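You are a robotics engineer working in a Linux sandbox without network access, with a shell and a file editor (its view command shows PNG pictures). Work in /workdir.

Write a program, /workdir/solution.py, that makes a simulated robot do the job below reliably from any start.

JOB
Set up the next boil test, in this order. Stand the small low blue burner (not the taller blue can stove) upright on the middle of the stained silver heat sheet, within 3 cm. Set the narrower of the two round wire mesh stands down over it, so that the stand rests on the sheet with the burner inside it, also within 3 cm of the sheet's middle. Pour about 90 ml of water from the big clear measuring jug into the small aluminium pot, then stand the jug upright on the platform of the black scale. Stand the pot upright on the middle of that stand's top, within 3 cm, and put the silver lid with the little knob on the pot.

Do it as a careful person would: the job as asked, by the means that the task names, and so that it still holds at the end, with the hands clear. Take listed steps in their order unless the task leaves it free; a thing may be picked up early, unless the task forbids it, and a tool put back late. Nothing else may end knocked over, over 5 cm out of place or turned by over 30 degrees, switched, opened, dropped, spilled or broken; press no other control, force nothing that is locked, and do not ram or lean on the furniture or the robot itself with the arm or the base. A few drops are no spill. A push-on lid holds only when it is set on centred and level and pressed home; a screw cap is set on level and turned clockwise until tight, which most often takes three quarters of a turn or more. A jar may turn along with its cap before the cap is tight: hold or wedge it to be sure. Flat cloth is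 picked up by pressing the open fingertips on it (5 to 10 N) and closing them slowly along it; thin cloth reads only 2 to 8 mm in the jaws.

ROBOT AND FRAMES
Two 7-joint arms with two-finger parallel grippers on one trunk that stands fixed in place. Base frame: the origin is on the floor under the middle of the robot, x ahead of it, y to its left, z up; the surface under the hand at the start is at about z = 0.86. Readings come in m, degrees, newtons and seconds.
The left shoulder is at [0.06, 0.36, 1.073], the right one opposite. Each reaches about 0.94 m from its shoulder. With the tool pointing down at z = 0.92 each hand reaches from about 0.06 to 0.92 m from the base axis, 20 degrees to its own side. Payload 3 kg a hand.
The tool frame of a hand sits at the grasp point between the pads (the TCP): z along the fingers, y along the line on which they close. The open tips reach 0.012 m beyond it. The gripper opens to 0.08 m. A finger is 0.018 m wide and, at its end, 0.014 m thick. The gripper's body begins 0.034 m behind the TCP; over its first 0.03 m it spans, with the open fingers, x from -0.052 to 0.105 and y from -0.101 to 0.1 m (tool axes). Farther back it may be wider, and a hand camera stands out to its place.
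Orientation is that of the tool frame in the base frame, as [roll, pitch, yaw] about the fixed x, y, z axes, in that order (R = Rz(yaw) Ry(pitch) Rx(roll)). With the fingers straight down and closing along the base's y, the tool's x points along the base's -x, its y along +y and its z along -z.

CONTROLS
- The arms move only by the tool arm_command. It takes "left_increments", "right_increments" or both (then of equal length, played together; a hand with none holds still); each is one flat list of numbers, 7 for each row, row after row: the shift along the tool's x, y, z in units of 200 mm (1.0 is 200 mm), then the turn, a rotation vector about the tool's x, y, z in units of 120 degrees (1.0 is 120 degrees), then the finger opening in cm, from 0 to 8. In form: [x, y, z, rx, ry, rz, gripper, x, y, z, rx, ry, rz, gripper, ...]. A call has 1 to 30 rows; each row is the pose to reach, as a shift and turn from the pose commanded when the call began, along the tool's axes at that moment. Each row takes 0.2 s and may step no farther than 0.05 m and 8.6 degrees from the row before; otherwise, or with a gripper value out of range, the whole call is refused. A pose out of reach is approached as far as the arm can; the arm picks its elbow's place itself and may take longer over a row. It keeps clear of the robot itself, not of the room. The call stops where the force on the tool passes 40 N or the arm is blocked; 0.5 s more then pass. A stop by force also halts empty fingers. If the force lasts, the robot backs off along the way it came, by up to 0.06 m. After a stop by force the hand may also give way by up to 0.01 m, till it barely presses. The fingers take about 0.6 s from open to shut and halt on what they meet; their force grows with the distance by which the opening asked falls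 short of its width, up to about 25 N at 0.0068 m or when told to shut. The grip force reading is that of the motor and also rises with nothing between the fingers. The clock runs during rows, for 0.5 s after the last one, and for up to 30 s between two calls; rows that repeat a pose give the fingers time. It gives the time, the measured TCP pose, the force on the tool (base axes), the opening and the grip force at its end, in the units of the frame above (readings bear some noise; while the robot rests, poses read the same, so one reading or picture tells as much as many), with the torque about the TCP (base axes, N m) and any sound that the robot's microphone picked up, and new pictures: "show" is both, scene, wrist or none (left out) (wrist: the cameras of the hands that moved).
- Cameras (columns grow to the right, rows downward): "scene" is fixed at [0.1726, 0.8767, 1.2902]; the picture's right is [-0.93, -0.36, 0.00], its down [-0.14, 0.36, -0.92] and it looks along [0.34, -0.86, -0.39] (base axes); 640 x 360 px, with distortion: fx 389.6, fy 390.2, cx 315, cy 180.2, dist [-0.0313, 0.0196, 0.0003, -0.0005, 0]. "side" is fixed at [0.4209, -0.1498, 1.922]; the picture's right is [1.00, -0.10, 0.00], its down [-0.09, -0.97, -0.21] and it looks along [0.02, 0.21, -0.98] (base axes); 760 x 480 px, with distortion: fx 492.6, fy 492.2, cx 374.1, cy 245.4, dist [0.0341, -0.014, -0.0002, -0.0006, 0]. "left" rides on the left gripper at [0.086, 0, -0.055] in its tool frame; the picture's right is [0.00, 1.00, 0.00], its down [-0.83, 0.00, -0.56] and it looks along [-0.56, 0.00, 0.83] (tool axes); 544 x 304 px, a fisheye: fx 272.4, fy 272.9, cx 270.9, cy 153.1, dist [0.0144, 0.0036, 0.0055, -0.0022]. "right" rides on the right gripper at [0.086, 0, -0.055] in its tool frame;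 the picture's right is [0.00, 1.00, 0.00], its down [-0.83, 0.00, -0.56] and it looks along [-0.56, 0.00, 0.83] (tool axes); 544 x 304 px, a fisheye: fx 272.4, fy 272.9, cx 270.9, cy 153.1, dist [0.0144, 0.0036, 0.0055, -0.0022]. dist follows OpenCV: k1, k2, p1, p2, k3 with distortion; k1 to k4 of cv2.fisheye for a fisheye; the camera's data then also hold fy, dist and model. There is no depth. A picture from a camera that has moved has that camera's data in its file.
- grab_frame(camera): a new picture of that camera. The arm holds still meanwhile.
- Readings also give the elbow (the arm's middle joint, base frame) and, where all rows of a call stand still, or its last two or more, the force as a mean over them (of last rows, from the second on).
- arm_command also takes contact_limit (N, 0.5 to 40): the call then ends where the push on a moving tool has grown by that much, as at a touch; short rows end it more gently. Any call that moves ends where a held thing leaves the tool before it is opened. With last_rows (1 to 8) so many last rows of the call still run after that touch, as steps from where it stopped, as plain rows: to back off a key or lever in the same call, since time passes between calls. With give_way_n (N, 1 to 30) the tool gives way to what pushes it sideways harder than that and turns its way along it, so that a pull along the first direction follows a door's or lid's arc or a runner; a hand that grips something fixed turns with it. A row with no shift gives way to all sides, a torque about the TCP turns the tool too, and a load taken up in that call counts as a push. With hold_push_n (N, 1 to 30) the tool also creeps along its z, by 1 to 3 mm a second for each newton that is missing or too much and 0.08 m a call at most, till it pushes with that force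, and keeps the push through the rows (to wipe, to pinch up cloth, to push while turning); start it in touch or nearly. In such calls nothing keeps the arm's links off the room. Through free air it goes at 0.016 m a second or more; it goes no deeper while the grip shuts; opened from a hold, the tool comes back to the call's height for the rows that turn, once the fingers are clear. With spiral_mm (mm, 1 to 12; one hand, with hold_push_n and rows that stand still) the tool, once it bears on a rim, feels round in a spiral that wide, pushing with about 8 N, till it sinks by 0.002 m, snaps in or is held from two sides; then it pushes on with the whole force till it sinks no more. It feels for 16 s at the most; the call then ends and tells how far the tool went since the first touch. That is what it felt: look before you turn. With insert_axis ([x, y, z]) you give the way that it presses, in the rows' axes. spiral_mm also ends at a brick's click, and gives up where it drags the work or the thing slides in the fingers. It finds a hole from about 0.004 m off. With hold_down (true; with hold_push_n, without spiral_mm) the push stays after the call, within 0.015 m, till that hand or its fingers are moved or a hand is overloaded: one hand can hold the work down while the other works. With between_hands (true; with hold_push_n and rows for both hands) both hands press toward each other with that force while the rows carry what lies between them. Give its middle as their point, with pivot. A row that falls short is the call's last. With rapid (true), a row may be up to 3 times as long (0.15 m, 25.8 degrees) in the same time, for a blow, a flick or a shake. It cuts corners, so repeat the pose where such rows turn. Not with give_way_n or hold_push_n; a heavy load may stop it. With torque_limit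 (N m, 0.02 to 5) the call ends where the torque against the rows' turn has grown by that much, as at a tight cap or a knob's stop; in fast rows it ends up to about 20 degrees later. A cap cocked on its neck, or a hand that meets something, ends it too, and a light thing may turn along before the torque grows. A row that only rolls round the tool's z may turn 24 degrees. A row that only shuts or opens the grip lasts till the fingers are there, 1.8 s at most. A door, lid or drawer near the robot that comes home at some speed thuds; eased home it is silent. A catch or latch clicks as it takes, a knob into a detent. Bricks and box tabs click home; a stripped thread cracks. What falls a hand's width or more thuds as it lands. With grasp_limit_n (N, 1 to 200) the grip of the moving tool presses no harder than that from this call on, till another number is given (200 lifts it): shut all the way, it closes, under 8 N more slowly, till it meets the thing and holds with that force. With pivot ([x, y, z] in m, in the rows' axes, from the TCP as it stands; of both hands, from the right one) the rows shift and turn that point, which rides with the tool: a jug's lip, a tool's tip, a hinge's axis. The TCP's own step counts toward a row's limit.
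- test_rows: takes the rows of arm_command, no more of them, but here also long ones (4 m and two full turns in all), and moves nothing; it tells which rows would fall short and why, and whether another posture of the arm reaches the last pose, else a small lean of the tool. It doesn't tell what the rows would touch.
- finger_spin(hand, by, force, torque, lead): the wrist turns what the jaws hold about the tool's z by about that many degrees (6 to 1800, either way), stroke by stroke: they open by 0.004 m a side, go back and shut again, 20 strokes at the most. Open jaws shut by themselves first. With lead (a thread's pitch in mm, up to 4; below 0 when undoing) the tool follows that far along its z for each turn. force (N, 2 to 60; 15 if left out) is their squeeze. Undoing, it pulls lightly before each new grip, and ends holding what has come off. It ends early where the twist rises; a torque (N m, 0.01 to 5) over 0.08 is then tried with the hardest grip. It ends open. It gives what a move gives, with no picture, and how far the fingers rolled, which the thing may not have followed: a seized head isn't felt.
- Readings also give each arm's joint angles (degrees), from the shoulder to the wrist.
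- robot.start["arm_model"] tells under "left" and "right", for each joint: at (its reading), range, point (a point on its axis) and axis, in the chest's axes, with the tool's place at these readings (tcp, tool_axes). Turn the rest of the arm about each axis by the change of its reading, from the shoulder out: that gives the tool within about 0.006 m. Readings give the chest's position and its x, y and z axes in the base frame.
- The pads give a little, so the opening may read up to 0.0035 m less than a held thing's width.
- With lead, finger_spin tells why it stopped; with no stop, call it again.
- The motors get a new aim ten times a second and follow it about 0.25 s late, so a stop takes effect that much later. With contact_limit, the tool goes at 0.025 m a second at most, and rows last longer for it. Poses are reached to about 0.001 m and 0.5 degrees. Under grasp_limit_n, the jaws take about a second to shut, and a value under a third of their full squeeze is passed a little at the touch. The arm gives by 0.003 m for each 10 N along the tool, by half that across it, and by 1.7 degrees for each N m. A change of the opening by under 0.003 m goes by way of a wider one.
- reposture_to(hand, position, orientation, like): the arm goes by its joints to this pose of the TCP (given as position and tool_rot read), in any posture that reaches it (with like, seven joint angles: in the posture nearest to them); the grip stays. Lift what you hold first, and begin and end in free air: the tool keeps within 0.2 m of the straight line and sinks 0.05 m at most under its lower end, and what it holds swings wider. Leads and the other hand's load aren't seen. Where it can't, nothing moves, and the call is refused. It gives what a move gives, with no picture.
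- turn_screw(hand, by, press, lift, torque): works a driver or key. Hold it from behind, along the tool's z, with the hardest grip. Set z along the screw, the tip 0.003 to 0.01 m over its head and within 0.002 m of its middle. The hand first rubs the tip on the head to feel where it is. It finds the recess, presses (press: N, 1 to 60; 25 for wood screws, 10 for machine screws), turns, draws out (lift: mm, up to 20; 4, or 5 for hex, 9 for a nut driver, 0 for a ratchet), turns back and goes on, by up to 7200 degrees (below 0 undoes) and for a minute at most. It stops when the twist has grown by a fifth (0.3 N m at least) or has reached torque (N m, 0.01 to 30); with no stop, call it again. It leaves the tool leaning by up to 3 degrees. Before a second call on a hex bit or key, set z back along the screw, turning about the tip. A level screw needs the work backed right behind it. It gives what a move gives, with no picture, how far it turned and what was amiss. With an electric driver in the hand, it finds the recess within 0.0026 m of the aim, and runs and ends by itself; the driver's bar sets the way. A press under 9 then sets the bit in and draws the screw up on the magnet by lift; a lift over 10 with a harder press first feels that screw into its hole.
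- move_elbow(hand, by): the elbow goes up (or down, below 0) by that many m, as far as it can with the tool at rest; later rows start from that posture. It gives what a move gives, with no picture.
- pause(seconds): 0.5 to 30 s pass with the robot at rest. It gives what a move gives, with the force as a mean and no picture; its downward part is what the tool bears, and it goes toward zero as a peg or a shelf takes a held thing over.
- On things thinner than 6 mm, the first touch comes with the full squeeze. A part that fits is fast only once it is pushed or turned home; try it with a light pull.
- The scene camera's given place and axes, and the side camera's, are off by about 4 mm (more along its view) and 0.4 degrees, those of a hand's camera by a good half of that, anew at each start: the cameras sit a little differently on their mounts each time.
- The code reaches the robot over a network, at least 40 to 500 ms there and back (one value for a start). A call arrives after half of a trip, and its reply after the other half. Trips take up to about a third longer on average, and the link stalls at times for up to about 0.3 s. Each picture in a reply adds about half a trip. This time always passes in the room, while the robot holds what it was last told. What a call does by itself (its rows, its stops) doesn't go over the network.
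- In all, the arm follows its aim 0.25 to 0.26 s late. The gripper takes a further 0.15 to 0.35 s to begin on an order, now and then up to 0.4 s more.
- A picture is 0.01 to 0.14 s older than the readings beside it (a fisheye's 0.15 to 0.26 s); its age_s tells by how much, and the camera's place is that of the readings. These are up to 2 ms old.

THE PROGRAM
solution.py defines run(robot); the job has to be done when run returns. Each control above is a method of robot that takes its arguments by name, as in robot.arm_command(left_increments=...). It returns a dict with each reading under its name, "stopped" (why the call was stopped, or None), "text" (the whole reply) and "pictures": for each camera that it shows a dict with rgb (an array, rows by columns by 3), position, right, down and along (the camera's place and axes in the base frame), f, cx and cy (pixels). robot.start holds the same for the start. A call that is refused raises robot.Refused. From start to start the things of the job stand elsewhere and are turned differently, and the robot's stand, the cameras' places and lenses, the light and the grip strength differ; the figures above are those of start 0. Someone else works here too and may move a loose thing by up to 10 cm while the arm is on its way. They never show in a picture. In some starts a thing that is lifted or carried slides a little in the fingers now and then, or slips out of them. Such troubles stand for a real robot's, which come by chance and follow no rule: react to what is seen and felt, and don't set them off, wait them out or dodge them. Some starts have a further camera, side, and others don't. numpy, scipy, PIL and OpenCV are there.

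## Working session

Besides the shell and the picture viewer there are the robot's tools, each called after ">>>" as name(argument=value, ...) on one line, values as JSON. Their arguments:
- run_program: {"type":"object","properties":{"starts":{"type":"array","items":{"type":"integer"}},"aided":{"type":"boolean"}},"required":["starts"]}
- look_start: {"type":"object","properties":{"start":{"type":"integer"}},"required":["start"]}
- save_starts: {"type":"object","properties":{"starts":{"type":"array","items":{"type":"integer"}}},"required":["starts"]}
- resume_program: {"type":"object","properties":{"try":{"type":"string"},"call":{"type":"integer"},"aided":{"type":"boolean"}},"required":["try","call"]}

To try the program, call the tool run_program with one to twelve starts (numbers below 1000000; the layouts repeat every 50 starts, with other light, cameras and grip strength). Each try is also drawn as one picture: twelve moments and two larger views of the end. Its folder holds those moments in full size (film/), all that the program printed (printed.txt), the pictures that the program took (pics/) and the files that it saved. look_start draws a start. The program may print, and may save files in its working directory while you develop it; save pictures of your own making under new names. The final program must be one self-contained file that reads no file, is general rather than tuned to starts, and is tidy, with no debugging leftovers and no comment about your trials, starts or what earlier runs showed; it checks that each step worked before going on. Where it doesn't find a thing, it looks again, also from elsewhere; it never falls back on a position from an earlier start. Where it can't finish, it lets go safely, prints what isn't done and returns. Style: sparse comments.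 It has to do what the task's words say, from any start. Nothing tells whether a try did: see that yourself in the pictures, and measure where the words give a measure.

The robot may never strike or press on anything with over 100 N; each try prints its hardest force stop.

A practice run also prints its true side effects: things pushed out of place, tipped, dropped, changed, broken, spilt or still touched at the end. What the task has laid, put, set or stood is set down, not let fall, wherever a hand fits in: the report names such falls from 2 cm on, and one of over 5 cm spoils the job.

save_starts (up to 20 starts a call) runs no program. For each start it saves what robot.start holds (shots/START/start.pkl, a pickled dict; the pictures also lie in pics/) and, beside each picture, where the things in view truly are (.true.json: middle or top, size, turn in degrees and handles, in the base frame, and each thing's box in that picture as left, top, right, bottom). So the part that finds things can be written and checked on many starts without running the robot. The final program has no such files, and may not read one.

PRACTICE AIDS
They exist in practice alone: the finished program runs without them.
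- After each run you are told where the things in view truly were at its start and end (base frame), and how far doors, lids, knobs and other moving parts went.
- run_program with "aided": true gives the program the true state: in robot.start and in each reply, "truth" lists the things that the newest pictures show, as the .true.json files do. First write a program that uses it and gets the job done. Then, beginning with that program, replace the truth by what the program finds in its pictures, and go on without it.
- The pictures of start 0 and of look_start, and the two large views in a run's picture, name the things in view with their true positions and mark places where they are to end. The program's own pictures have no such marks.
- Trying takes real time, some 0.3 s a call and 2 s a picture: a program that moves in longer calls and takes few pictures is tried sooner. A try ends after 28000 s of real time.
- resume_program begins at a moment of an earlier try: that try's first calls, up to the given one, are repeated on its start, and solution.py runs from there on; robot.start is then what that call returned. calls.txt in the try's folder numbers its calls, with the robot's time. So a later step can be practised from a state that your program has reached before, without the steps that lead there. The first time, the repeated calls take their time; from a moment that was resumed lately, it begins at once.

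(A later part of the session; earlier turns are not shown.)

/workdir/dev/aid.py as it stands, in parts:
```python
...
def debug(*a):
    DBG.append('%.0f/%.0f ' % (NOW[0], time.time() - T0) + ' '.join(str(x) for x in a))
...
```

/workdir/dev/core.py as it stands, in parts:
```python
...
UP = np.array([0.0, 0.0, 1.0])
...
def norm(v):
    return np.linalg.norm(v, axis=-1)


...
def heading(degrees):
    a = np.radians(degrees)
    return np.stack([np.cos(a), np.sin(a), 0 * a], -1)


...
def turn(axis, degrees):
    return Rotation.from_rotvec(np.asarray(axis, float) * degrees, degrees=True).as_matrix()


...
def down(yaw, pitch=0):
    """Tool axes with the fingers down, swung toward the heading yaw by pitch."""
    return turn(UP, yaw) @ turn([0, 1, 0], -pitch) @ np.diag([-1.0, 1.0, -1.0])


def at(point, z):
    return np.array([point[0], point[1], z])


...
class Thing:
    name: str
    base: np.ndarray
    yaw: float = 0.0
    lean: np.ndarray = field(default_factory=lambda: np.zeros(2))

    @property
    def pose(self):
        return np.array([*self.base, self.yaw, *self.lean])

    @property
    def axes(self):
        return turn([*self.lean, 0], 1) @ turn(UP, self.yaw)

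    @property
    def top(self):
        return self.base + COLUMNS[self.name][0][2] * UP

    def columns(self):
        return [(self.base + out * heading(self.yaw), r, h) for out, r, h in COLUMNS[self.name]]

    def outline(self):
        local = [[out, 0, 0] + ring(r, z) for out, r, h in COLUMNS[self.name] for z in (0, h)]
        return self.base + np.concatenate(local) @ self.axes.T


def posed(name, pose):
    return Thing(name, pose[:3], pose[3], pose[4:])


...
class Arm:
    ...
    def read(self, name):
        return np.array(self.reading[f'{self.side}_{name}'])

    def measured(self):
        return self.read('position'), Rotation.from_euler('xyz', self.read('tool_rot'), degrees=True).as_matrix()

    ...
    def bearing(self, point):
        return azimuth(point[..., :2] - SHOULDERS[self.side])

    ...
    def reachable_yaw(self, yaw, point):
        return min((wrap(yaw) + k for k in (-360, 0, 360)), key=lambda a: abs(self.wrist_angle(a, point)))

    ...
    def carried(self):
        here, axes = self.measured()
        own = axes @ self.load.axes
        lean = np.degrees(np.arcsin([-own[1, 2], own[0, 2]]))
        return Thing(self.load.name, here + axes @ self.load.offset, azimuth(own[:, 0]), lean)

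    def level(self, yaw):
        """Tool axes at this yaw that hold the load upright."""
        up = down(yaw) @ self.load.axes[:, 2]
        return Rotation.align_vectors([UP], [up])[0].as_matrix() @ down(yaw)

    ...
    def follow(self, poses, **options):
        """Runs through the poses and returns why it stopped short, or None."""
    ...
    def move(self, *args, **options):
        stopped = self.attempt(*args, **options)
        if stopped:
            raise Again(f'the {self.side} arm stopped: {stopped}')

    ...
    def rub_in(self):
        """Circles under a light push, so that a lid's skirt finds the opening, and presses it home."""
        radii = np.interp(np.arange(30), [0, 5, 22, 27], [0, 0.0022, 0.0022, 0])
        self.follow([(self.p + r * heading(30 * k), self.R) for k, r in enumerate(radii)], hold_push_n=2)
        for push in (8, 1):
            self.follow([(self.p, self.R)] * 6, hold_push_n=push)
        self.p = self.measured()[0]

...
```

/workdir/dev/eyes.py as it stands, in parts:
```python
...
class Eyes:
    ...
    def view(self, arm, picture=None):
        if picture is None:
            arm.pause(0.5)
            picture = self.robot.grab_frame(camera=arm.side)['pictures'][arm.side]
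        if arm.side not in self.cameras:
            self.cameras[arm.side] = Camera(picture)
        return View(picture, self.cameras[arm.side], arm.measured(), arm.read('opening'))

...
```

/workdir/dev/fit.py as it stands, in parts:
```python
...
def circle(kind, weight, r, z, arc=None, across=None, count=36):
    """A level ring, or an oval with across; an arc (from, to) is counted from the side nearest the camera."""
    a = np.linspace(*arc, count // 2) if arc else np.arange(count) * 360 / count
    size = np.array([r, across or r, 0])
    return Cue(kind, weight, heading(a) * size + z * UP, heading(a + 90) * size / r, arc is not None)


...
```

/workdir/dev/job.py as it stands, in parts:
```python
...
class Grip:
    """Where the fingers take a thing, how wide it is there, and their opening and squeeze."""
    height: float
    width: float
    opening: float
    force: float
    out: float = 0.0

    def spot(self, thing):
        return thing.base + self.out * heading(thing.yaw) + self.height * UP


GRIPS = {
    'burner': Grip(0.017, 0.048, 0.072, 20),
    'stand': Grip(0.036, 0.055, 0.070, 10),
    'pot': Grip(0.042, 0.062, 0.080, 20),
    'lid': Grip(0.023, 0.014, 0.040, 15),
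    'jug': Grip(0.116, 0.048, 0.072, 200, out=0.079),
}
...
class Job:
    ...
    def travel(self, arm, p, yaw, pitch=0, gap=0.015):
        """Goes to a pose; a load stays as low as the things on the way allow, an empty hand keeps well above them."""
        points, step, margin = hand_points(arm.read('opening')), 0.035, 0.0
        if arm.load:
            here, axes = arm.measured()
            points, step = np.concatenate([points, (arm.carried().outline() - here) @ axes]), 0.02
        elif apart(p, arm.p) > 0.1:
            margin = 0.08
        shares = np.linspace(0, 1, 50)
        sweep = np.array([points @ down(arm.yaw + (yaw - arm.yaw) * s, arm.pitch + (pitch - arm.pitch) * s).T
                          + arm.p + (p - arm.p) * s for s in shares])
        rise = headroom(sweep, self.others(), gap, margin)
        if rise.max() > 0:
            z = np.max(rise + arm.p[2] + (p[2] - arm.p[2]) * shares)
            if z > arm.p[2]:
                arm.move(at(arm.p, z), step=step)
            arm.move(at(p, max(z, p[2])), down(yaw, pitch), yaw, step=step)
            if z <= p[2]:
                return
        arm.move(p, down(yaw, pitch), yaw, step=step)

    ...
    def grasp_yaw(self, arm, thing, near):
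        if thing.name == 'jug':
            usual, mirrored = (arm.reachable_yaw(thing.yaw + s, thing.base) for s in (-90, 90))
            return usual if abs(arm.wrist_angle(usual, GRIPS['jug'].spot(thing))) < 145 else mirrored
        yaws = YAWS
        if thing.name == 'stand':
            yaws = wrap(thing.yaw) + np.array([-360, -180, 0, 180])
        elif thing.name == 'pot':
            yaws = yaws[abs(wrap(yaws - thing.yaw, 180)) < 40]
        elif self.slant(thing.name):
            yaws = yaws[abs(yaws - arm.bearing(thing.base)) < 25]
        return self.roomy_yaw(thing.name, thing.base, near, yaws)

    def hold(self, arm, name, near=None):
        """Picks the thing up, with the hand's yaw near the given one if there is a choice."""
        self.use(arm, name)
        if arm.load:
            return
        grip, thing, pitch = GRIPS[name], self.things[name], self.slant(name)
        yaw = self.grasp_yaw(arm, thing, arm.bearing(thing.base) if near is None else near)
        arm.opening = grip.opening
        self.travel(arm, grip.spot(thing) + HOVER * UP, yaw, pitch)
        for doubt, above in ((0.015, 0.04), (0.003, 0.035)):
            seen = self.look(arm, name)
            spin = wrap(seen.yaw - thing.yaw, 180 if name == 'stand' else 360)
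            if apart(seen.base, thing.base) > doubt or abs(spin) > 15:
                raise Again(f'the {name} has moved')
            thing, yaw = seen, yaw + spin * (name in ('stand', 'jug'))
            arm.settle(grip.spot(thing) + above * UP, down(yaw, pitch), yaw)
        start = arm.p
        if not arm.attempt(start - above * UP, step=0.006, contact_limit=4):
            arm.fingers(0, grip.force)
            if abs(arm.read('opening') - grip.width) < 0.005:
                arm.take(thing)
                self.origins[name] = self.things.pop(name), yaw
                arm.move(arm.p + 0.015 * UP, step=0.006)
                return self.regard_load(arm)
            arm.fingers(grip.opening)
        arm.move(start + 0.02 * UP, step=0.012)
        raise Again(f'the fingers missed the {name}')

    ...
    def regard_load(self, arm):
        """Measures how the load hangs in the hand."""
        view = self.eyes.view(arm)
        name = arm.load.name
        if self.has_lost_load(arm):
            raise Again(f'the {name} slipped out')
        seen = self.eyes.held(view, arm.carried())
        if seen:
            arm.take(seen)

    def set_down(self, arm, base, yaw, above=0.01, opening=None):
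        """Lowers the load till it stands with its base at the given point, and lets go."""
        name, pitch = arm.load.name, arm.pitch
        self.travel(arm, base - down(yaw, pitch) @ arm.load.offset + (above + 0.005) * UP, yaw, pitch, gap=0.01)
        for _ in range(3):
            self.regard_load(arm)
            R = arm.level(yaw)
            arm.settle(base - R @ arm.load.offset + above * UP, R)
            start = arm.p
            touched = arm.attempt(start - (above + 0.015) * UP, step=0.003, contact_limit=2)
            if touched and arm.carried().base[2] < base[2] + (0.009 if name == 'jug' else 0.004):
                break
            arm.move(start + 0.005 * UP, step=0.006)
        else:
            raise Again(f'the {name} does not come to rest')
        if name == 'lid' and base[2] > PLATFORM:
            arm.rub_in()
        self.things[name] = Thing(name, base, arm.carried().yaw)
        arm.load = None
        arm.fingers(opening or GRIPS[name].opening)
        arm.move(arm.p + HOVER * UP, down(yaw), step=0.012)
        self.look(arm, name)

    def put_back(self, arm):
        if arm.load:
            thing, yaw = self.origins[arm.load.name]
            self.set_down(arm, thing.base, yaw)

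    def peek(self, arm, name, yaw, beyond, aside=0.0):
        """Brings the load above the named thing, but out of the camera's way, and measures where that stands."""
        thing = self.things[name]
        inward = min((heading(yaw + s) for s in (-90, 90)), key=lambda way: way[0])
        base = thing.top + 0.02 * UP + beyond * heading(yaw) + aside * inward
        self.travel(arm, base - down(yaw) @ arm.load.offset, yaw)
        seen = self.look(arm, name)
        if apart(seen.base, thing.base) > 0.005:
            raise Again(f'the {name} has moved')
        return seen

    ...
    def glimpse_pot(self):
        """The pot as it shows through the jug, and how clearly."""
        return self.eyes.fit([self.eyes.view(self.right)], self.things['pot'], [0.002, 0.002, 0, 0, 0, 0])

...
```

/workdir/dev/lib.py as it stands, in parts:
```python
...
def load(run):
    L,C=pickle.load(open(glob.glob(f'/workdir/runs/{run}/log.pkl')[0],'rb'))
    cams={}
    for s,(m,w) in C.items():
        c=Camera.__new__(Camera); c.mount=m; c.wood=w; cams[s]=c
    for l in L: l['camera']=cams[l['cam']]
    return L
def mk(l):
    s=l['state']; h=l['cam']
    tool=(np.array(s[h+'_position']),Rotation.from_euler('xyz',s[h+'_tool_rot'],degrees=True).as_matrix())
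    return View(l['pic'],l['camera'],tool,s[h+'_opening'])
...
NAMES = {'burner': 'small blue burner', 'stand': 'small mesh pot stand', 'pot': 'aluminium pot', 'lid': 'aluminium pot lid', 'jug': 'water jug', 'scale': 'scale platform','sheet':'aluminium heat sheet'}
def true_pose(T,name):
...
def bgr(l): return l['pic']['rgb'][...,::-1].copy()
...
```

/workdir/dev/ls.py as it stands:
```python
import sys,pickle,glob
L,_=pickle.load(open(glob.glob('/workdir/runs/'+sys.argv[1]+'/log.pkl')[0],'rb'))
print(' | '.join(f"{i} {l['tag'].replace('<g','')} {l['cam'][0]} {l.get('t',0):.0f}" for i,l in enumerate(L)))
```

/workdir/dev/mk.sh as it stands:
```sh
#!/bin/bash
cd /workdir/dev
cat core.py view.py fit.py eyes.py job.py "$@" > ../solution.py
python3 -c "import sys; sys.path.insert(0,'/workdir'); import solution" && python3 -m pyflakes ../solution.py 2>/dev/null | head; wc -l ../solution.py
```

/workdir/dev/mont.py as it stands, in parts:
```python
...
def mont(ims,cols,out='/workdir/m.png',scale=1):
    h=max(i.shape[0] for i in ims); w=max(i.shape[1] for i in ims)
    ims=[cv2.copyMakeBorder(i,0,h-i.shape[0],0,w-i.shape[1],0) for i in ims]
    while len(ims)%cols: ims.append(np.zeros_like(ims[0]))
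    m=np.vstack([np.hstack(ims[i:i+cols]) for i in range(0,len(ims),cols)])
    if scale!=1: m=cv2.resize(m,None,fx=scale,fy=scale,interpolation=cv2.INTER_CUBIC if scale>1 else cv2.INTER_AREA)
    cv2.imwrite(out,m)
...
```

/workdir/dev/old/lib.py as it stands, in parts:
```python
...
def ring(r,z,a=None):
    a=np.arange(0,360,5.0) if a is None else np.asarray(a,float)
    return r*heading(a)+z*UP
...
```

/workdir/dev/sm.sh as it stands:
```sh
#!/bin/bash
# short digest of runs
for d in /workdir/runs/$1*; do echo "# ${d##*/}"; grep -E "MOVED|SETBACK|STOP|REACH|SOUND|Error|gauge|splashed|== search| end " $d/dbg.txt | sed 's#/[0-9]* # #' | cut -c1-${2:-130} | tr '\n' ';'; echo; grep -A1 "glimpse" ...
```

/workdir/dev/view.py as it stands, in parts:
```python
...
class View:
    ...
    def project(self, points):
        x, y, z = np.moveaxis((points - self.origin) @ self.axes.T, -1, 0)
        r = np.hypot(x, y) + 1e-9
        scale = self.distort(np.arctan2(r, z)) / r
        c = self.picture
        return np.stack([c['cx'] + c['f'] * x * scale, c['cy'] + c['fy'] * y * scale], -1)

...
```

>>> run_program(starts=[26,35,5,20], aided=true)

```text
start 26: the program ran to its end; ended at 1251 s after 338 calls; force stops 0; side effects: none; picture: runs/018_start26/film.png
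truly, at the start (base frame, m): small blue burner middle [0.285, 0.31, 0.871], turned -85.0 degrees; aluminium heat sheet middle [0.644, 0.179, 0.861], turned -90.0 degrees; small mesh pot stand middle [0.689, 0.218, 0.88], turned -62.0 degrees; water jug middle [0.359, 0.035, 0.932], turned -72.0 degrees; aluminium pot middle [0.661, 0.113, 0.891], turned -90.0 degrees; scale platform top [0.462, -0.27, 0.878], turned -90.0 degrees; small mesh pot stand top top [0.689, 0.218, 0.898], turned -90.0 degrees; aluminium pot lid middle [0.464, 0.464, 0.87], turned -132.0 degrees; thermometer probe middle [0.806, 0.072, 0.981], turned -90.0 degrees; kit bin lid middle [0.888, -0.075, 1.023], turned to -0.0 degrees (shut 0.0, open 110.0); square mesh trivet middle [0.645, 0.445, 0.861], turned -82.0 degrees; white bottle cap middle [0.69, -0.195, 0.867], turned -90.0 degrees; clear water bottle middle [0.802, 0.079, 0.958], turned -90.0 degrees; braided probe lead middle [0.813, 0.062, 0.937]; scale power button middle [0.382, -0.227, 0.876], slid to -0.0 (shut 0.0, open 0.002); enamel mug middle [0.65, -0.32, 0.9], turned -120.0 degrees
truly, at the end (base frame, m): small blue burner middle [0.636, 0.177, 0.873], turned -91.0 degrees; aluminium heat sheet middle [0.644, 0.179, 0.861], turned -90.0 degrees; small mesh pot stand middle [0.635, 0.18, 0.88], turned -64.0 degrees; water jug middle [0.456, -0.253, 0.95], turned 105.0 degrees; aluminium pot middle [0.639, 0.177, 0.928], turned -90.0 degrees; scale platform top [0.462, -0.27, 0.878], turned -90.0 degrees; small mesh pot stand top top [0.635, 0.18, 0.898], turned -92.0 degrees; aluminium pot lid middle [0.634, 0.177, 0.966], turned -136.0 degrees; scale tare button middle [0.382, -0.313, 0.876], slid to -0.0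 (shut 0.0, open 0.002); black digital scale middle [0.44, -0.27, 0.869], turned -90.0 degrees; scale power button middle [0.382, -0.227, 0.876], slid to -0.0 (shut 0.0, open 0.002); teaspoon middle [0.555, -0.35, 0.867], turned -87.0 degrees; sponge middle [0.59, -0.515, 0.876]; lighter trigger middle [0.567, 0.64, 0.881], slid to -0.0 (shut 0.0, open 0.003); square mesh trivet middle [0.645, 0.445, 0.861], turned -82.0 degrees; enamel mug middle [0.65, -0.32, 0.9], turned -120.0 degrees
truly, parts that move: kit bin lid turns from 0 (shut) to 110 (open) degrees: -0 at the start, -0 to -0 on the way, -0 at the end; scale power button slides from 0 (shut) to 2 (open) mm: -0 at the start, -0 to -0 on the way, -0 at the end; scale tare button slides from 0 (shut) to 2 (open) mm: -0 at the start, -0 to -0 on the way, -0 at the end; lighter trigger slides from 0 (shut) to 3 (open) mm: -0 at the start, -0 to -0 on the way, -0 at the end; stopwatch start button slides from 0 (shut) to 2 (open) mm: -0 at the start, -0 to -0 on the way, -0 at the end; stopwatch reset button slides from 0 (shut) to 2 (open) mm: -0 at the start, -0 to -0 on the way, -0 at the end
Trying again: the stand has moved
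Trying again: the pot has moved
Trying again: the pot has moved
The boil test is set up.
Water poured, by weight: 87 ml
1251/2561 end water 87.5 setbacks ['the stand has moved', 'the pot has moved', 'the pot has moved']

start 35: the program ran to its end; ended at 899 s after 246 calls; force stops 0; side effects: water jug tipped; spilled 236 ml or g; water jug was dropped, not set down; something was spilt; picture: runs/018_start35/film.png
truly, at the start (base frame, m): small blue burner middle [0.421, 0.154, 0.871], turned -93.0 degrees; aluminium heat sheet middle [0.744, 0.229, 0.861], turned -90.0 degrees; small mesh pot stand middle [0.789, 0.268, 0.88], turned -62.0 degrees; water jug middle [0.534, 0.075, 0.932], turned 98.0 degrees; aluminium pot middle [0.761, 0.163, 0.891], turned -90.0 degrees; scale platform top [0.562, -0.22, 0.878], turned -90.0 degrees; small mesh pot stand top top [0.789, 0.268, 0.898], turned -90.0 degrees; aluminium pot lid middle [0.399, 0.239, 0.87], turned 159.0 degrees; scale power button middle [0.482, -0.177, 0.876], slid to -0.0 (shut 0.0, open 0.002); black digital scale middle [0.54, -0.22, 0.869], turned -90.0 degrees; white bottle cap middle [0.79, -0.145, 0.867], turned -90.0 degrees; enamel mug middle [0.75, -0.27, 0.9], turned -120.0 degrees; scale tare button middle [0.482, -0.263, 0.876], slid to -0.0 (shut 0.0, open 0.002); teaspoon middle [0.655, -0.3, 0.867], turned -87.0 degrees; thermometer probe middle [0.906, 0.122, 0.981], turned -90.0 degrees; kit bin lid middle [0.988, -0.025, 1.023], turned to -0.0 degrees (shut 0.0, open 110.0)
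truly, at the end (base frame, m): small blue burner middle [0.735, 0.227, 0.873], turned -53.0 degrees; aluminium heat sheet middle [0.744, 0.229, 0.861], turned -90.0 degrees; small mesh pot stand middle [0.735, 0.228, 0.88], turned -63.0 degrees; water jug middle [0.529, -0.032, 0.911], turned 101.0 degrees; aluminium pot middle [0.668, -0.065, 0.889], turned -80.0 degrees; scale platform top [0.562, -0.22, 0.878], turned -90.0 degrees; small mesh pot stand top top [0.735, 0.228, 0.898], turned -91.0 degrees; aluminium pot lid middle [0.399, 0.239, 0.87], turned 159.0 degrees; scale tare button middle [0.482, -0.263, 0.876], slid to -0.0 (shut 0.0, open 0.002); scale power button middle [0.482, -0.177, 0.876], slid to -0.0 (shut 0.0, open 0.002); black digital scale middle [0.54, -0.22, 0.869], turned -90.0 degrees; teaspoon middle [0.655, -0.3, 0.867], turned -87.0 degrees; sponge middle [0.69, -0.465, 0.876]
truly, parts that move: scale power button slides from 0 (shut) to 2 (open) mm: -0 at the start, -0 to -0 on the way, -0 at the end; scale tare button slides from 0 (shut) to 2 (open) mm: -0 at the start, -0 to -0 on the way, -0 at the end; kit bin lid turns from 0 (shut) to 110 (open) degrees: -0 at the start, -0 to -0 on the way, -0 at the end; thermometer power button slides from 0 (shut) to 2 (open) mm: -0 at the start, -0 to -0 on the way, -0 at the end
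Trying again: the pot has moved
Trying again: the pot has moved
Trying again: the pot has moved
Trying again: the pour was cut short: stopped in row 13 (right hand): the held thing left the tool; the commanded pose is now the measured one
Stopped: the jug cannot be found
Not done: the water in the pot; the jug on the scale; the pot on the stand; the lid on the pot; finding the jug again
Water poured, by weight: 59 ml
899/2152 end water 58.8 setbacks ['the pot has moved', 'the pot has moved', 'the pot has moved', 'the pour was cut short: stopped in row 13 (right hand): the ']

start 5: the program ran to its end; ended at 748 s after 273 calls; force stops 0; side effects: none; picture: runs/018_start5/film.png
truly, at the start (base frame, m): small blue burner middle [0.299, 0.206, 0.871], turned -141.0 degrees; aluminium heat sheet middle [0.644, 0.229, 0.861], turned -90.0 degrees; small mesh pot stand middle [0.689, 0.268, 0.88], turned -62.0 degrees; water jug middle [0.405, -0.025, 0.932], turned 60.0 degrees; aluminium pot middle [0.661, 0.163, 0.891], turned -90.0 degrees; scale platform top [0.462, -0.22, 0.878], turned -90.0 degrees; small mesh pot stand top top [0.689, 0.268, 0.898], turned -90.0 degrees; aluminium pot lid middle [0.447, 0.401, 0.87], turned -19.0 degrees; scale power button middle [0.382, -0.177, 0.876], slid to -0.0 (shut 0.0, open 0.002); black digital scale middle [0.44, -0.22, 0.869], turned -90.0 degrees; white bottle cap middle [0.69, -0.145, 0.867], turned -90.0 degrees; scale tare button middle [0.382, -0.263, 0.876], slid to -0.0 (shut 0.0, open 0.002); thermometer probe middle [0.806, 0.122, 0.981], turned -90.0 degrees; enamel mug middle [0.65, -0.27, 0.9], turned -120.0 degrees; teaspoon middle [0.555, -0.3, 0.867], turned -87.0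 degrees; clear water bottle middle [0.802, 0.129, 0.958], turned -90.0 degrees
truly, at the end (base frame, m): small blue burner middle [0.634, 0.227, 0.873], turned -123.0 degrees; aluminium heat sheet middle [0.644, 0.229, 0.861], turned -90.0 degrees; small mesh pot stand middle [0.634, 0.23, 0.88], turned -62.0 degrees; water jug middle [0.453, -0.207, 0.95], turned 126.0 degrees; aluminium pot middle [0.636, 0.223, 0.928], turned -134.0 degrees; scale platform top [0.462, -0.22, 0.878], turned -90.0 degrees; small mesh pot stand top top [0.634, 0.23, 0.898], turned -90.0 degrees; aluminium pot lid middle [0.632, 0.227, 0.966], turned -22.0 degrees; scale tare button middle [0.382, -0.263, 0.876], slid to -0.0 (shut 0.0, open 0.002); black digital scale middle [0.44, -0.22, 0.869], turned -90.0 degrees; teaspoon middle [0.555, -0.3, 0.867], turned -87.0 degrees; sponge middle [0.59, -0.465, 0.876]; scale power button middle [0.382, -0.177, 0.876], slid to -0.0 (shut 0.0, open 0.002); square mesh trivet middle [0.645, 0.495, 0.861], turned -82.0 degrees; enamel mug middle [0.65, -0.27, 0.9], turned -120.0 degrees; steel tea infuser middle [0.7, -0.385, 0.912], turned -90.0 degrees
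truly, parts that move: scale power button slides from 0 (shut) to 2 (open) mm: -0 at the start, -0 to -0 on the way, -0 at the end; scale tare button slides from 0 (shut) to 2 (open) mm: -0 at the start, -0 to -0 on the way, -0 at the end; lighter trigger slides from 0 (shut) to 3 (open) mm: -0 at the start, -0 to -0 on the way, -0 at the end; stopwatch start button slides from 0 (shut) to 2 (open) mm: -0 at the start, -0 to -0 on the way, -0 at the end
The boil test is set up.
Water poured, by weight: 94 ml
748/1509 end water 94.0 setbacks []

start 20: the program ran to its end; ended at 921 s after 286 calls; force stops 0; side effects: none; picture: runs/018_start20/film.png
truly, at the start (base frame, m): small blue burner middle [0.348, 0.07, 0.871], turned -178.0 degrees; aluminium heat sheet middle [0.644, 0.179, 0.861], turned -90.0 degrees; small mesh pot stand middle [0.689, 0.218, 0.88], turned -62.0 degrees; water jug middle [0.386, -0.1, 0.932], turned -160.0 degrees; aluminium pot middle [0.661, 0.113, 0.891], turned -90.0 degrees; scale platform top [0.462, -0.27, 0.878], turned -90.0 degrees; small mesh pot stand top top [0.689, 0.218, 0.898], turned -90.0 degrees; aluminium pot lid middle [0.31, 0.21, 0.87], turned 144.0 degrees; kit bin lid middle [0.888, -0.075, 1.023], turned to -0.0 degrees (shut 0.0, open 110.0); thermometer probe middle [0.806, 0.072, 0.981], turned -90.0 degrees; white bottle cap middle [0.69, -0.195, 0.867], turned -90.0 degrees; thermometer power button middle [0.797, -0.235, 0.888], slid to -0.0 (shut 0.0, open 0.002); enamel mug middle [0.65, -0.32, 0.9], turned -120.0 degrees; square mesh trivet middle [0.645, 0.445, 0.861], turned -82.0 degrees; thermometer unit button middle [0.797, -0.265, 0.888], slid to -0.0 (shut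 0.0, open 0.002); braided probe lead middle [0.813, 0.062, 0.937]
truly, at the end (base frame, m): small blue burner middle [0.636, 0.178, 0.873], turned -149.0 degrees; aluminium heat sheet middle [0.644, 0.179, 0.861], turned -90.0 degrees; small mesh pot stand middle [0.636, 0.183, 0.88], turned -64.0 degrees; water jug middle [0.452, -0.259, 0.95], turned 119.0 degrees; aluminium pot middle [0.642, 0.179, 0.928], turned -89.0 degrees; scale platform top [0.462, -0.27, 0.878], turned -90.0 degrees; small mesh pot stand top top [0.636, 0.183, 0.898], turned -92.0 degrees; aluminium pot lid middle [0.636, 0.178, 0.966], turned 144.0 degrees; scale tare button middle [0.382, -0.313, 0.876], slid to -0.0 (shut 0.0, open 0.002); black digital scale middle [0.44, -0.27, 0.869], turned -90.0 degrees; scale power button middle [0.382, -0.227, 0.876], slid to -0.0 (shut 0.0, open 0.002); teaspoon middle [0.555, -0.35, 0.867], turned -87.0 degrees; sponge middle [0.59, -0.515, 0.876]; lighter trigger middle [0.567, 0.64, 0.881], slid to -0.0 (shut 0.0, open 0.003); square mesh trivet middle [0.645, 0.445, 0.861], turned -82.0 degrees; enamel mug middle [0.65, -0.32, 0.9], turned -120.0 degrees
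truly, parts that move: kit bin lid turns from 0 (shut) to 110 (open) degrees: -0 at the start, -0 to -0 on the way, -0 at the end; thermometer power button slides from 0 (shut) to 2 (open) mm: -0 at the start, -0 to -0 on the way, -0 at the end; thermometer unit button slides from 0 (shut) to 2 (open) mm: -0 at the start, -0 to -0 on the way, -0 at the end; scale power button slides from 0 (shut) to 2 (open) mm: -0 at the start, -0 to -0 on the way, -0 at the end; scale tare button slides from 0 (shut) to 2 (open) mm: -0 at the start, -0 to -0 on the way, -0 at the end; lighter trigger slides from 0 (shut) to 3 (open) mm: -0 at the start, -0 to -0 on the way, -0 at the end
Trying again: the pot has moved
Trying again: the pot has moved
The boil test is set up.
Water poured, by weight: 85 ml
921/1908 end water 84.6 setbacks ['the pot has moved', 'the pot has moved']
```

```bash
cd /workdir/dev; ./sm.sh 018; grep -h PUSH ../runs/018*/dbg.txt | cut -c1-170
```

```text
# 018_start20
343 gauge 0.0;350 SETBACK the pot has moved;398 gauge 2.0;417 splashed to 55.1;447 gauge 0.0;454 SETBACK the pot has moved;503 gauge 0.0;518 splashed to 54.6;549 gauge 0.0;574 splashed to 57.1;604 gauge 9.2;632 splashed to 59.7;693 gauge 45.9;725 splashed to 61.7;787 gauge 84.6;810    MOVED water jug [0.454, -0.262, 0.969] -> [0.452, -0.259, 0.95] 119.0 0;857    MOVED aluminium pot [0.639, 0.176, 0.943] -> [0.643, 0.177, 0.928] -89.0 0;917    MOVED small mesh pot stand [0.636, 0.178, 0.88] -> [0.636, 0.183, 0.88] -64.0 0;921 end water 84.6 setbacks ['the pot has moved', 'the pot has moved'];
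0.15 0.24 0.18 0.17 0.18 0.18 0.18 0.19 0.19 0.17 lid err [-0.6  1.6  0.5] tilt 2 
# 018_start26
121    MOVED aluminium pot [0.582, 0.062, 0.904] -> [0.579, 0.063, 0.891] -90.0 0;206    MOVED small mesh pot stand [0.689, 0.218, 0.88] -> [0.632, 0.27, 0.88] -67.0 0;206 SETBACK the stand has moved;406 gauge 0.0;432 splashed to 58.0;494 gauge 48.3;501 SETBACK the pot has moved;580 gauge 44.7;605 splashed to 57.0;667 gauge 45.2;674 SETBACK the pot has moved;753 gauge 46.2;774 splashed to 56.0;836 gauge 45.7;861 splashed to 58.0;923 gauge 52.3;954 splashed to 59.9;1016 gauge 77.3;1047 splashed to 60.5;1109 gauge 87.5;1133    MOVED water jug [0.459, -0.256, 0.966] -> [0.456, -0.253, 0.95] 105.0 0;1184    MOVED aluminium pot [0.638, 0.176, 0.942] -> [0.641, 0.177, 0.928] -90.0 0;1251 end water 87.5 setbacks ['the stand has moved', 'the pot has moved', 'the pot has moved'];
0.24 0.25 0.15 0.18 0.18 0.21 0.18 0.19 0.16 0.15 0.18 lid err [0.5 0.7 0.5] tilt 2 
# 018_start35
83    MOVED aluminium pot [0.761, 0.163, 0.891] -> [0.689, 0.219, 0.891] -93.0 0;83 SETBACK the pot has moved;342 gauge 0.0;367 splashed to 58.3;428 gauge 47.1;434 SETBACK the pot has moved;511 gauge 43.0;534 splashed to 57.8;595 gauge 45.5;624 splashed to 60.1;685 gauge 60.8;691 SETBACK the pot has moved;768 gauge 59.3;793 splashed to 58.7;854 gauge 58.8;858 STOP stopped in row 13 (right hand): the held thing left the tool; the commanded pose is now the measured one;858 SETBACK the pour was cut short: stopped in row 13 (right hand): the held thing left the tool; the commanded pose is now the me;863 == search jug;867    MOVED water jug [0.601, -0.06, 1.048] -> [0.529, -0.032, 0.911] 101.0 86;867    MOVED aluminium pot [0.648, -0.053, 0.889] -> [0.668, -0.065, 0.889] -80.0 0;899 end water 58.8 setbacks ['the pot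 has moved', 'the pot has moved', 'the pot has moved', 'the pour was cut short: stopped in ro;
0.21 0.22 0.18 0.20 0.20 0.22 0.23 0.23 0.21 0.29 lid err [ 0.7 -0.8  0.5] tilt 0 
# 018_start5
360 gauge 0.0;388 splashed to 58.4;449 gauge 30.8;478 splashed to 61.1;539 gauge 78.2;571 splashed to 61.9;632 gauge 94.0;654    MOVED water jug [0.452, -0.203, 0.959] -> [0.453, -0.207, 0.95] 126.0 0;693    MOVED aluminium pot [0.64, 0.22, 0.938] -> [0.636, 0.222, 0.928] -134.0 0;745    MOVED small mesh pot stand [0.634, 0.227, 0.88] -> [0.634, 0.23, 0.88] -62.0 0;748 end water 94.0 setbacks [];
0.24 0.24 0.26 0.19 lid err [-0.9  0.5  0.5] tilt 2 
907/1886 PUSH 2 [0.6366, 0.1786, 0.9785] [-0.8, 0.3, 2.4] [([0.636, 0.183, 0.88], 0), ([0.642, 0.179, 0.928], 0), ([0.636, 0.179, 0.966], 2)]
909/1891 PUSH 8 [0.6367, 0.1781, 0.9782] [-0.5, -0.2, 6.9] [([0.636, 0.183, 0.88], 0), ([0.642, 0.179, 0.927], 0), ([0.636, 0.178, 0.965], 2)]
911/1895 PUSH 1 [0.6367, 0.178, 0.9785] [0.1, 0.3, 0.7] [([0.636, 0.183, 0.88], 0), ([0.642, 0.179, 0.928], 0), ([0.636, 0.178, 0.966], 2)]
1237/2540 PUSH 2 [0.6354, 0.1782, 0.9767] [-1.1, 0.0, 2.6] [([0.635, 0.18, 0.88], 0), ([0.639, 0.178, 0.927], 0), ([0.634, 0.178, 0.966], 3)]
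1239/2544 PUSH 8 [0.6359, 0.1778, 0.9763] [-0.4, 0.4, 8.1] [([0.635, 0.18, 0.88], 0), ([0.639, 0.177, 0.927], 0), ([0.634, 0.177, 0.965], 3)]
1241/2548 PUSH 1 [0.6357, 0.1774, 0.9768] [0.1, 0.0, 0.1] [([0.635, 0.18, 0.88], 0), ([0.639, 0.177, 0.928], 0), ([0.634, 0.177, 0.966], 2)]
736/1489 PUSH 2 [0.6323, 0.2273, 0.9771] [-0.3, -0.2, 1.8] [([0.634, 0.23, 0.88], 0), ([0.636, 0.224, 0.927], 0), ([0.632, 0.227, 0.966], 2)]
738/1493 PUSH 8 [0.6326, 0.2268, 0.9764] [0.2, 0.2, 8.0] [([0.634, 0.23, 0.88], 0), ([0.636, 0.223, 0.927], 0), ([0.632, 0.227, 0.965], 2)]
740/1497 PUSH 1 [0.6321, 0.2268, 0.9767] [-0.2, -0.1, 0.5] [([0.634, 0.23, 0.88], 0), ([0.636, 0.223, 0.928], 0), ([0.632, 0.227, 0.966], 2)]
```

```bash
cd /workdir/dev; cat > p9.py <<'E'
from lib import *
# jumps of the held jug in the tool frame
for run in sys.argv[1:]:
    C=pickle.load(open(f'/workdir/runs/{run}/calls.pkl','rb')); last=None; out=[]; prev=None; dist=0; moving=0; tprev=0
    for i,(k,kw,r) in enumerate(C):
        if k=='grab_frame' or 'right_position' not in r: continue
        pos=np.array(r['right_position']); R=Rotation.from_euler('xyz',r['right_tool_rot'],degrees=True).as_matrix(); op=r['right_opening']; t=r['time']
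        j=[x for x in r.get('truth') or [] if x['name']=='water jug']
        if op>0.06 or not j: prev=None; continue
        if prev is not None:
            dist+=norm(pos-prev[0]); moving+=(t-prev[2])*(k=='arm_command')
        c=(R.T@(np.array(j[0]['centre'])-pos))*1000; T=np.degrees(np.arccos(np.clip(-R[2,2],-1,1)))
        if last is None or norm(c-last)>2.0:
            out.append(f"t{t:.0f} mv{moving:.0f} d{dist:.2f} {k[:5]} T{prev[1] if prev else 0:.0f}>{T:.0f} op{op*1000:.1f} {np.round(c).astype(int)} lean{j[0]['tilt']-T:.0f}"); last=c
        prev=pos,T,t
    print(run,f'ff{r["right_finger_force"]}',f'moving {moving:.0f} dist {dist:.2f}'); print('   '+'\n   '.join(out[:14]))
E
python3 p9.py 018_start35 018_start26 018_start20 018_start5; python3 ls.py 018_start35 | tr '|' '\n' | grep -E "glimpse|pour" | tr '\n' '|' | cut -c1-600
```

```text
018_start35 ff25.0 moving 163 dist 3.37
   t230 mv0 d0.00 arm_c T0>0 op48.0 [  1 -63  44] lean-0
   t235 mv4 d0.07 arm_c T0>0 op47.8 [  0 -61  49] lean3
   t244 mv9 d0.35 arm_c T0>1 op47.3 [  0 -59  52] lean3
   t532 mv67 d1.08 arm_c T58>49 op46.7 [  2 -61  55] lean2
   t858 mv132 d1.93 arm_c T46>23 op0.2 [ 71 -73 198] lean63
   t860 mv132 d1.93 pause T23>23 op0.2 [ 70 -75 197] lean63
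   t863 mv134 d2.00 arm_c T23>23 op0.2 [  70 -100  257] lean63
   t866 mv137 d2.10 arm_c T23>15 op0.2 [-30  52 185] lean71
   t870 mv140 d2.14 arm_c T15>15 op0.2 [-114   71  162] lean71
   t877 mv146 d2.44 arm_c T15>12 op0.2 [-219  189  218] lean74
   t882 mv149 d2.61 arm_c T12>12 op0.2 [-101   69  242] lean74
   t887 mv153 d2.92 arm_c T12>12 op0.2 [-328  265  195] lean74
   t892 mv157 d3.12 arm_c T12>12 op0.2 [-249   95  212] lean74
   t899 mv163 d3.37 arm_c T12>0 op0.2 [-169  390  247] lean86
018_start26 ff0.0 moving 201 dist 2.75
   t288 mv0 d0.00 arm_c T0>0 op48.0 [  0 -63  43] lean-0
   t300 mv11 d0.23 arm_c T0>0 op47.8 [  0 -59  51] lean3
   t762 mv99 d1.43 arm_c T55>55 op47.2 [ -1 -60  53] lean4
018_start20 ff0.1 moving 158 dist 2.57
   t230 mv0 d0.00 arm_c T0>0 op48.5 [  0 -63  44] lean-0
   t232 mv2 d0.01 arm_c T0>0 op47.9 [  1 -61  49] lean3
   t238 mv7 d0.28 arm_c T0>0 op47.1 [  0 -59  56] lean4
   t454 mv49 d0.94 arm_c T47>1 op46.6 [  1 -60  60] lean3
018_start5 ff0.1 moving 104 dist 1.48
   t252 mv0 d0.00 arm_c T0>0 op48.7 [  0 -63  43] lean1
   t254 mv2 d0.02 arm_c T0>1 op47.9 [  0 -61  49] lean1
   t473 mv56 d0.66 arm_c T61>55 op47.4 [  1 -61  52] lean3
   t642 mv99 d1.47 arm_c T0>0 op46.4 [  1 -59  59] lean4
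 26 look<hold<pour r 219 | 27 look<hold<pour r 223 | 28 regard_load<hold<pour r 233 | 29 regard_load<pour r 240 | 30 look<pour r 242 | 31 glimpse_pot<measure_out<pour r 250 | 32 glimpse_pot<measure_out<pour r 343 | 33 glimpse_pot<measure_out<pour r 429 | 34 regard_load<pour r 440 | 35 look<pour r 442 | 36 glimpse_pot<measure_out<pour r 450 | 37 glimpse_pot<measure_out<pour r 512 | 38 glimpse_pot<measure_out<pour r 596 | 39 glimpse_pot<measure_out<pour r 686 | 40 regard_load<pour r 697 | 41 look<pour r 698 | 42 glimpse_pot<measure_out<pour r 706 | 43 glimpse_pot<measure_out<pour r 769 | 44 glim
```

```bash
cd /workdir/dev; cat > p10.py <<'E'
from lib import *
ims=[]
for r,i in (('018_start35',31),('018_start35',39),('018_start35',44),('018_start20',None)):
    L=load(r)
    if i is None: i=[k for k,l in enumerate(L) if l['tag'].startswith('glimpse')][-1]
    l=L[i]; v=mk(l); im=bgr(l)
    for p in v.project(true_pose(l['truth'],'pot')[:3]+ring(.036,.058,16)): cv2.circle(im,tuple(p.astype(int)),1,(0,255,0),-1)
    ims.append(im)
mont(ims,2,scale=1.3)
C=pickle.load(open(f'/workdir/runs/018_start35/calls.pkl','rb'))
for k,kw,r in C:
    if k!='grab_frame' and 770<r['time']<861:
        j=[x for x in r.get('truth') or [] if x['name']=='water jug']; pos=np.array(r['right_position']); R=Rotation.from_euler('xyz',r['right_tool_rot'],degrees=True).as_matrix()
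        print(k[:5],r['time'],r['right_opening'],r['right_finger_force'],pos,j and (R.T@(np.array(j[0]['centre'])-pos))*1000, r['right_joint angles'] if r['time']>850 else '')
E
python3 p10.py | tail -9
```

```text
arm_c 780.7 0.0461 32.7 [0.63 0.04 1.06] [  1.37 -60.9   55.63] 
pause 783.2 0.0461 33.1 [0.63 0.04 1.06] [  1.4  -61.09  55.52] 
arm_c 789.8 0.0461 32.9 [0.62 0.03 1.09] [  1.82 -60.83  55.39] 
arm_c 792.8 0.0461 33.1 [ 0.6  -0.06  1.13] [  1.59 -60.64  55.53] 
pause 823.4 0.0461 33.3 [ 0.6  -0.06  1.13] [  1.63 -61.5   55.94] 
pause 853.9 0.0461 32.9 [ 0.6  -0.06  1.13] [  1.63 -61.5   55.94] [12.5, 6.9, 5.8, 108.4, 50.5, 65.9, -12.3]
pause 855.0 0.0461 33.2 [ 0.6  -0.06  1.13] [  1.63 -61.5   55.94] [12.5, 6.9, 5.8, 108.4, 50.5, 65.9, -12.3]
arm_c 858.2 0.0002 25.0 [ 0.6  -0.03  1.12] [ 70.53 -73.48 197.86] [19.4, 9.1, 7.1, 102.6, 23.5, 62.9, 8.6]
pause 859.8 0.0002 25.3 [ 0.6  -0.03  1.12] [ 69.82 -75.38 196.9 ] [19.4, 9.0, 7.1, 102.8, 23.4, 62.7, 8.6]
```

View /workdir/m.png

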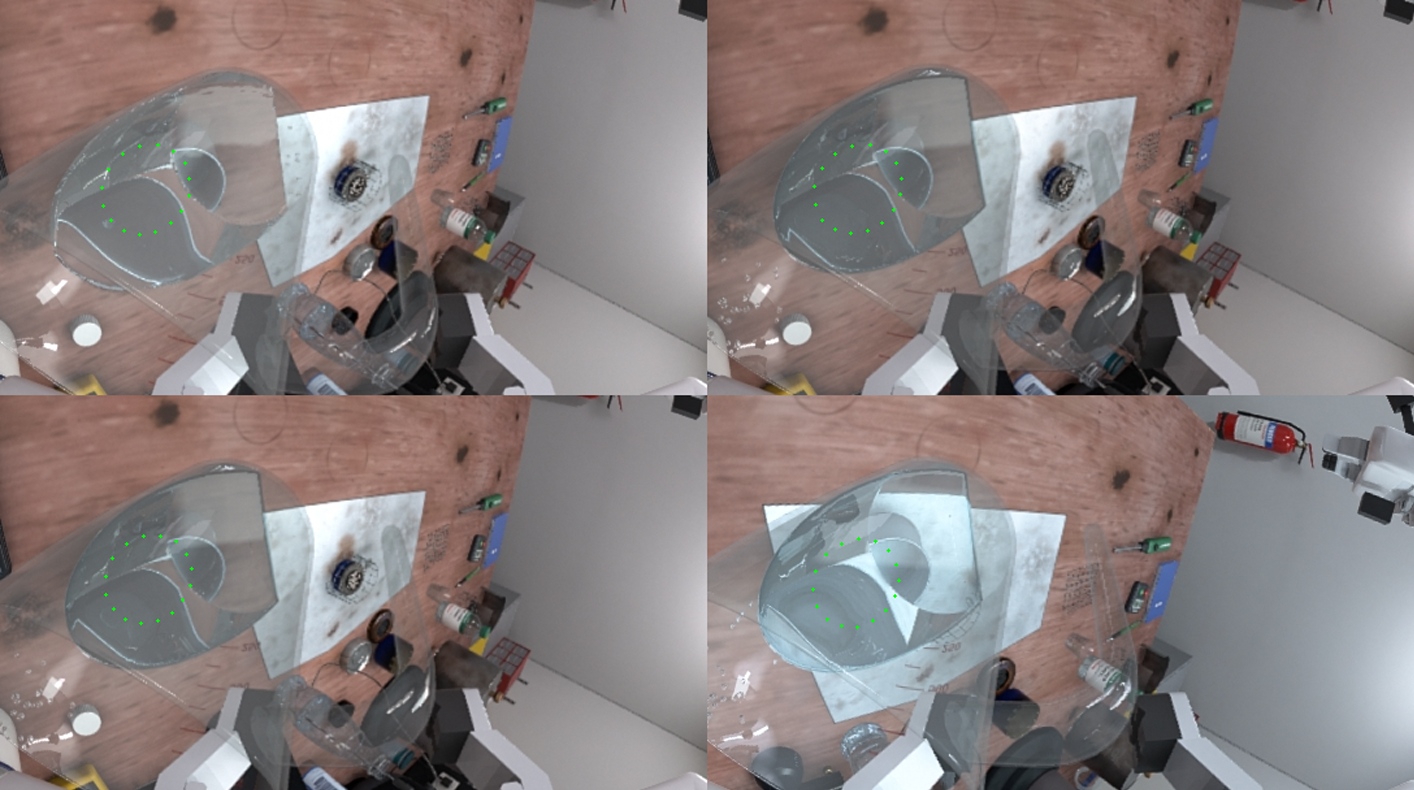

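```bash
cd /workdir/dev; cat > p11.py <<'E'
from lib import *
for d in sorted(glob.glob('/workdir/runs/01[2-8]*')):
    if not os.path.exists(d+'/calls.pkl'): continue
    C=pickle.load(open(d+'/calls.pkl','rb')); out=[]; tot={}
    for side in ('left','right'):
        last=None; mv=0; tp=0; name=None; n=0
        for k,kw,r in C:
            if k=='grab_frame' or side+'_position' not in r: continue
            pos=np.array(r[side+'_position']); R=Rotation.from_euler('xyz',r[side+'_tool_rot'],degrees=True).as_matrix(); t=r['time']; dt=t-tp; tp=t
            if r[side+'_finger_force']<5 or r[side+'_opening']<0.004: last=None; continue
            T=[x for x in r.get('truth') or [] if x['name'] in list(NAMES.values())[:5] and norm(np.array(x['centre'])-pos)<(0.1 if side=='right' else 0.025) and (x['name']=='water jug')==(side=='right')]
            if not T: continue
            x=min(T,key=lambda x:norm(np.array(x['centre'])-pos)); name=[a for a,b in NAMES.items() if b==x['name']][0]
            c=(R.T@(np.array(x['centre'])-pos))*1000
            if last is None: last=c; n=0; continue
            n+=1; tot[name]=tot.get(name,0)+dt*(k=='arm_command')
            if norm(c-last)>2.0: out.append(f"{name}@{t:.0f}#{n}:{(c-last)[2]:.0f}"); last=c
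    print(d[14:],{a:round(b) for a,b in tot.items()},' '.join(out))
E
python3 p11.py | cut -c1-230
```

```text
012_start1 {'pot': 26, 'burner': 13, 'stand': 14, 'lid': 20, 'jug': 80} pot@320#2:5 jug@127#1:4 jug@165#7:-12 jug@175#10:2 jug@244#38:2 jug@277#42:2 jug@283#43:4
013_start14 {} 
013_start15 {} 
013_start21 {} 
013_start22 {} 
013_start23 {} 
013_start34 {} 
013_start35 {} 
013_start38 {} 
014_start0 {'pot': 15, 'burner': 17, 'stand': 21, 'jug': 571} jug@254#1:4 jug@263#4:4 jug@366#18:3 jug@600#156:3
014_start1 {'pot': 16, 'burner': 23, 'stand': 22, 'jug': 87} stand@217#4:5 jug@273#1:4 jug@402#21:5
015_start22 {'pot': 19, 'burner': 16, 'stand': 16, 'lid': 14, 'jug': 75} jug@226#1:3 jug@297#6:2
015_start24 {'pot': 21, 'burner': 12, 'stand': 13, 'lid': 17, 'jug': 121} jug@196#1:4 jug@632#51:2
015_start26 {'pot': 11} 
015_start35 {'pot': 24, 'burner': 17, 'stand': 13, 'lid': 14, 'jug': 94} jug@439#31:5
016_start2 {'lid': 112} 
016_start24 {'lid': 95} 
017_start2 {'lid': 157} 
017_start3 {'lid': 133} 
018_start20 {'pot': 25, 'burner': 17, 'stand': 15, 'lid': 27, 'jug': 158} jug@232#1:6 jug@238#3:7 jug@454#32:4
018_start26 {'pot': 27, 'burner': 25, 'stand': 17, 'lid': 28, 'jug': 201} stand@240#4:5 jug@300#4:8 jug@762#61:2
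018_start35 {'pot': 7, 'burner': 19, 'stand': 14, 'jug': 129} jug@235#3:5 jug@244#7:3 jug@532#44:3
018_start5 {'pot': 15, 'burner': 26, 'stand': 15, 'lid': 24, 'jug': 104} jug@254#1:6 jug@473#30:3 jug@642#46:7
```

```bash
cd /workdir/dev; cp job.py old/job_018.py; python3 - <<'E'
s=open('job.py').read()
def sub(a,b):
    global s
    assert s.count(a)==1,a
    s=s.replace(a,b)
sub('''    out: float = 0.0

    def spot(self, thing):
        return thing.base + self.out * heading(thing.yaw) + self.height * UP
''','''    out: float = 0.0
    around: float = 0.0
    flare: float = 0.0

    def spot(self, thing):
        return thing.base + self.out * heading(thing.yaw + self.around) + self.height * UP

    def axes(self, thing, yaw, pitch):
        return turn(heading(thing.yaw + self.around + 90), self.flare) @ down(yaw, pitch)
''')
sub("Grip(0.116, 0.048, 0.072, 200, out=0.079)","Grip(0.115, 0.002, 0.036, 200, out=0.0567, around=28, flare=3.4)")
sub('''        shares = np.linspace(0, 1, 50)
        sweep = np.array([points @ down(arm.yaw + (yaw - arm.yaw) * s, arm.pitch + (pitch - arm.pitch) * s).T
                          + arm.p + (p - arm.p) * s for s in shares])
''','''        R, spin = arm.level(yaw) if arm.load else down(yaw, pitch), yaw - arm.yaw
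        shares = np.linspace(0, 1, 50)
        sweep = np.array([points @ ((1 - s) * arm.R + s * turn(UP, -spin) @ R).T @ turn(UP, spin * s).T
                          + arm.p + (p - arm.p) * s for s in shares])
''')
sub("arm.move(at(p, max(z, p[2])), down(yaw, pitch), yaw, step=step)","arm.move(at(p, max(z, p[2])), R, yaw, step=step)")
sub("        arm.move(p, down(yaw, pitch), yaw, step=step)","        arm.move(p, R, yaw, step=step)")
sub("arm.reachable_yaw(thing.yaw + s, thing.base) for s in (-90, 90))","arm.reachable_yaw(thing.yaw + GRIPS['jug'].around + s, thing.base) for s in (-90, 90))")
sub("above * UP, down(yaw, pitch), yaw)","above * UP, grip.axes(thing, yaw, pitch), yaw)")
sub('''        name, pitch = arm.load.name, arm.pitch
        self.travel(arm, base - down(yaw, pitch) @ arm.load.offset + (above + 0.005) * UP, yaw, pitch, gap=0.01)
''','''        name = arm.load.name
        self.travel(arm, base - arm.level(yaw) @ arm.load.offset + (above + 0.005) * UP, yaw, gap=0.01)
''')
sub("self.travel(arm, base - down(yaw) @ arm.load.offset, yaw)","self.travel(arm, base - arm.level(yaw) @ arm.load.offset, yaw)")
open('job.py','w').write(s)
s=open('core.py').read()
sub('''    @property
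    def pitch(self):
        return -np.degrees(np.arcsin(self.R[2, 0]))

''','')
sub('''        for push in (8, 1):
            self.follow([(self.p, self.R)] * 6, hold_push_n=push)
''','')
sub("finds the opening, and presses it home.","finds the opening.")
sub("0.0022, 0.0022","0.002, 0.002")
open('core.py','w').write(s)
E
cat > x3.py <<'E'


def run(robot):
    job = Job(robot); arm = job.right
    job.has_lost_load = lambda arm: False
    for n in ('jug', 'pot', 'scale', 'lid', 'burner', 'stand'):
        if NAMES[n] in TRUTH: job.things[n] = posed(n, true_pose(TRUTH, n))
    job.eyes.sheet = posed('sheet', true_pose(TRUTH, 'sheet'))
    job.hold(arm, 'jug')
    def say(what):
        pos, R = arm.measured()
        j = [x for x in arm.reading['truth'] if x['name'] == 'water jug'][0]
        debug('PROBE', what, f"op {arm.read('opening') * 1000:.1f} ff {arm.read('finger_force')}", (R.T @ (np.array(j['centre']) - pos)) * 1000, 'tilt', j['tilt'], 'yaw', j['yaw'], R.T @ arm.read('moment') * 100)
    say('lifted')
    spot = np.array([0.45, -0.05, 1.03])
    way = arm.bearing(spot) - 110
    for delta in (28, 0):
        yaw = arm.reachable_yaw(way + 180 - delta - (arm.carried().yaw - arm.yaw), spot)
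        arm.move(at(arm.p, 1.12), step=0.02)
        job.travel(arm, at(spot, 1.12), yaw); say(f'up {delta}')
        job.eyes.view(arm)
        for k in range(7):
            arm.move(R=turn(heading(way + 90), 50) @ arm.level(yaw), swing=2.5); say('tipped')
            if k == 0: job.eyes.view(arm)
            arm.move(R=arm.level(yaw), swing=2.5); say('upright')
    job.put_back(arm)
E
./mk.sh x3.py aid.py
```

```text
1290 ../solution.py
```

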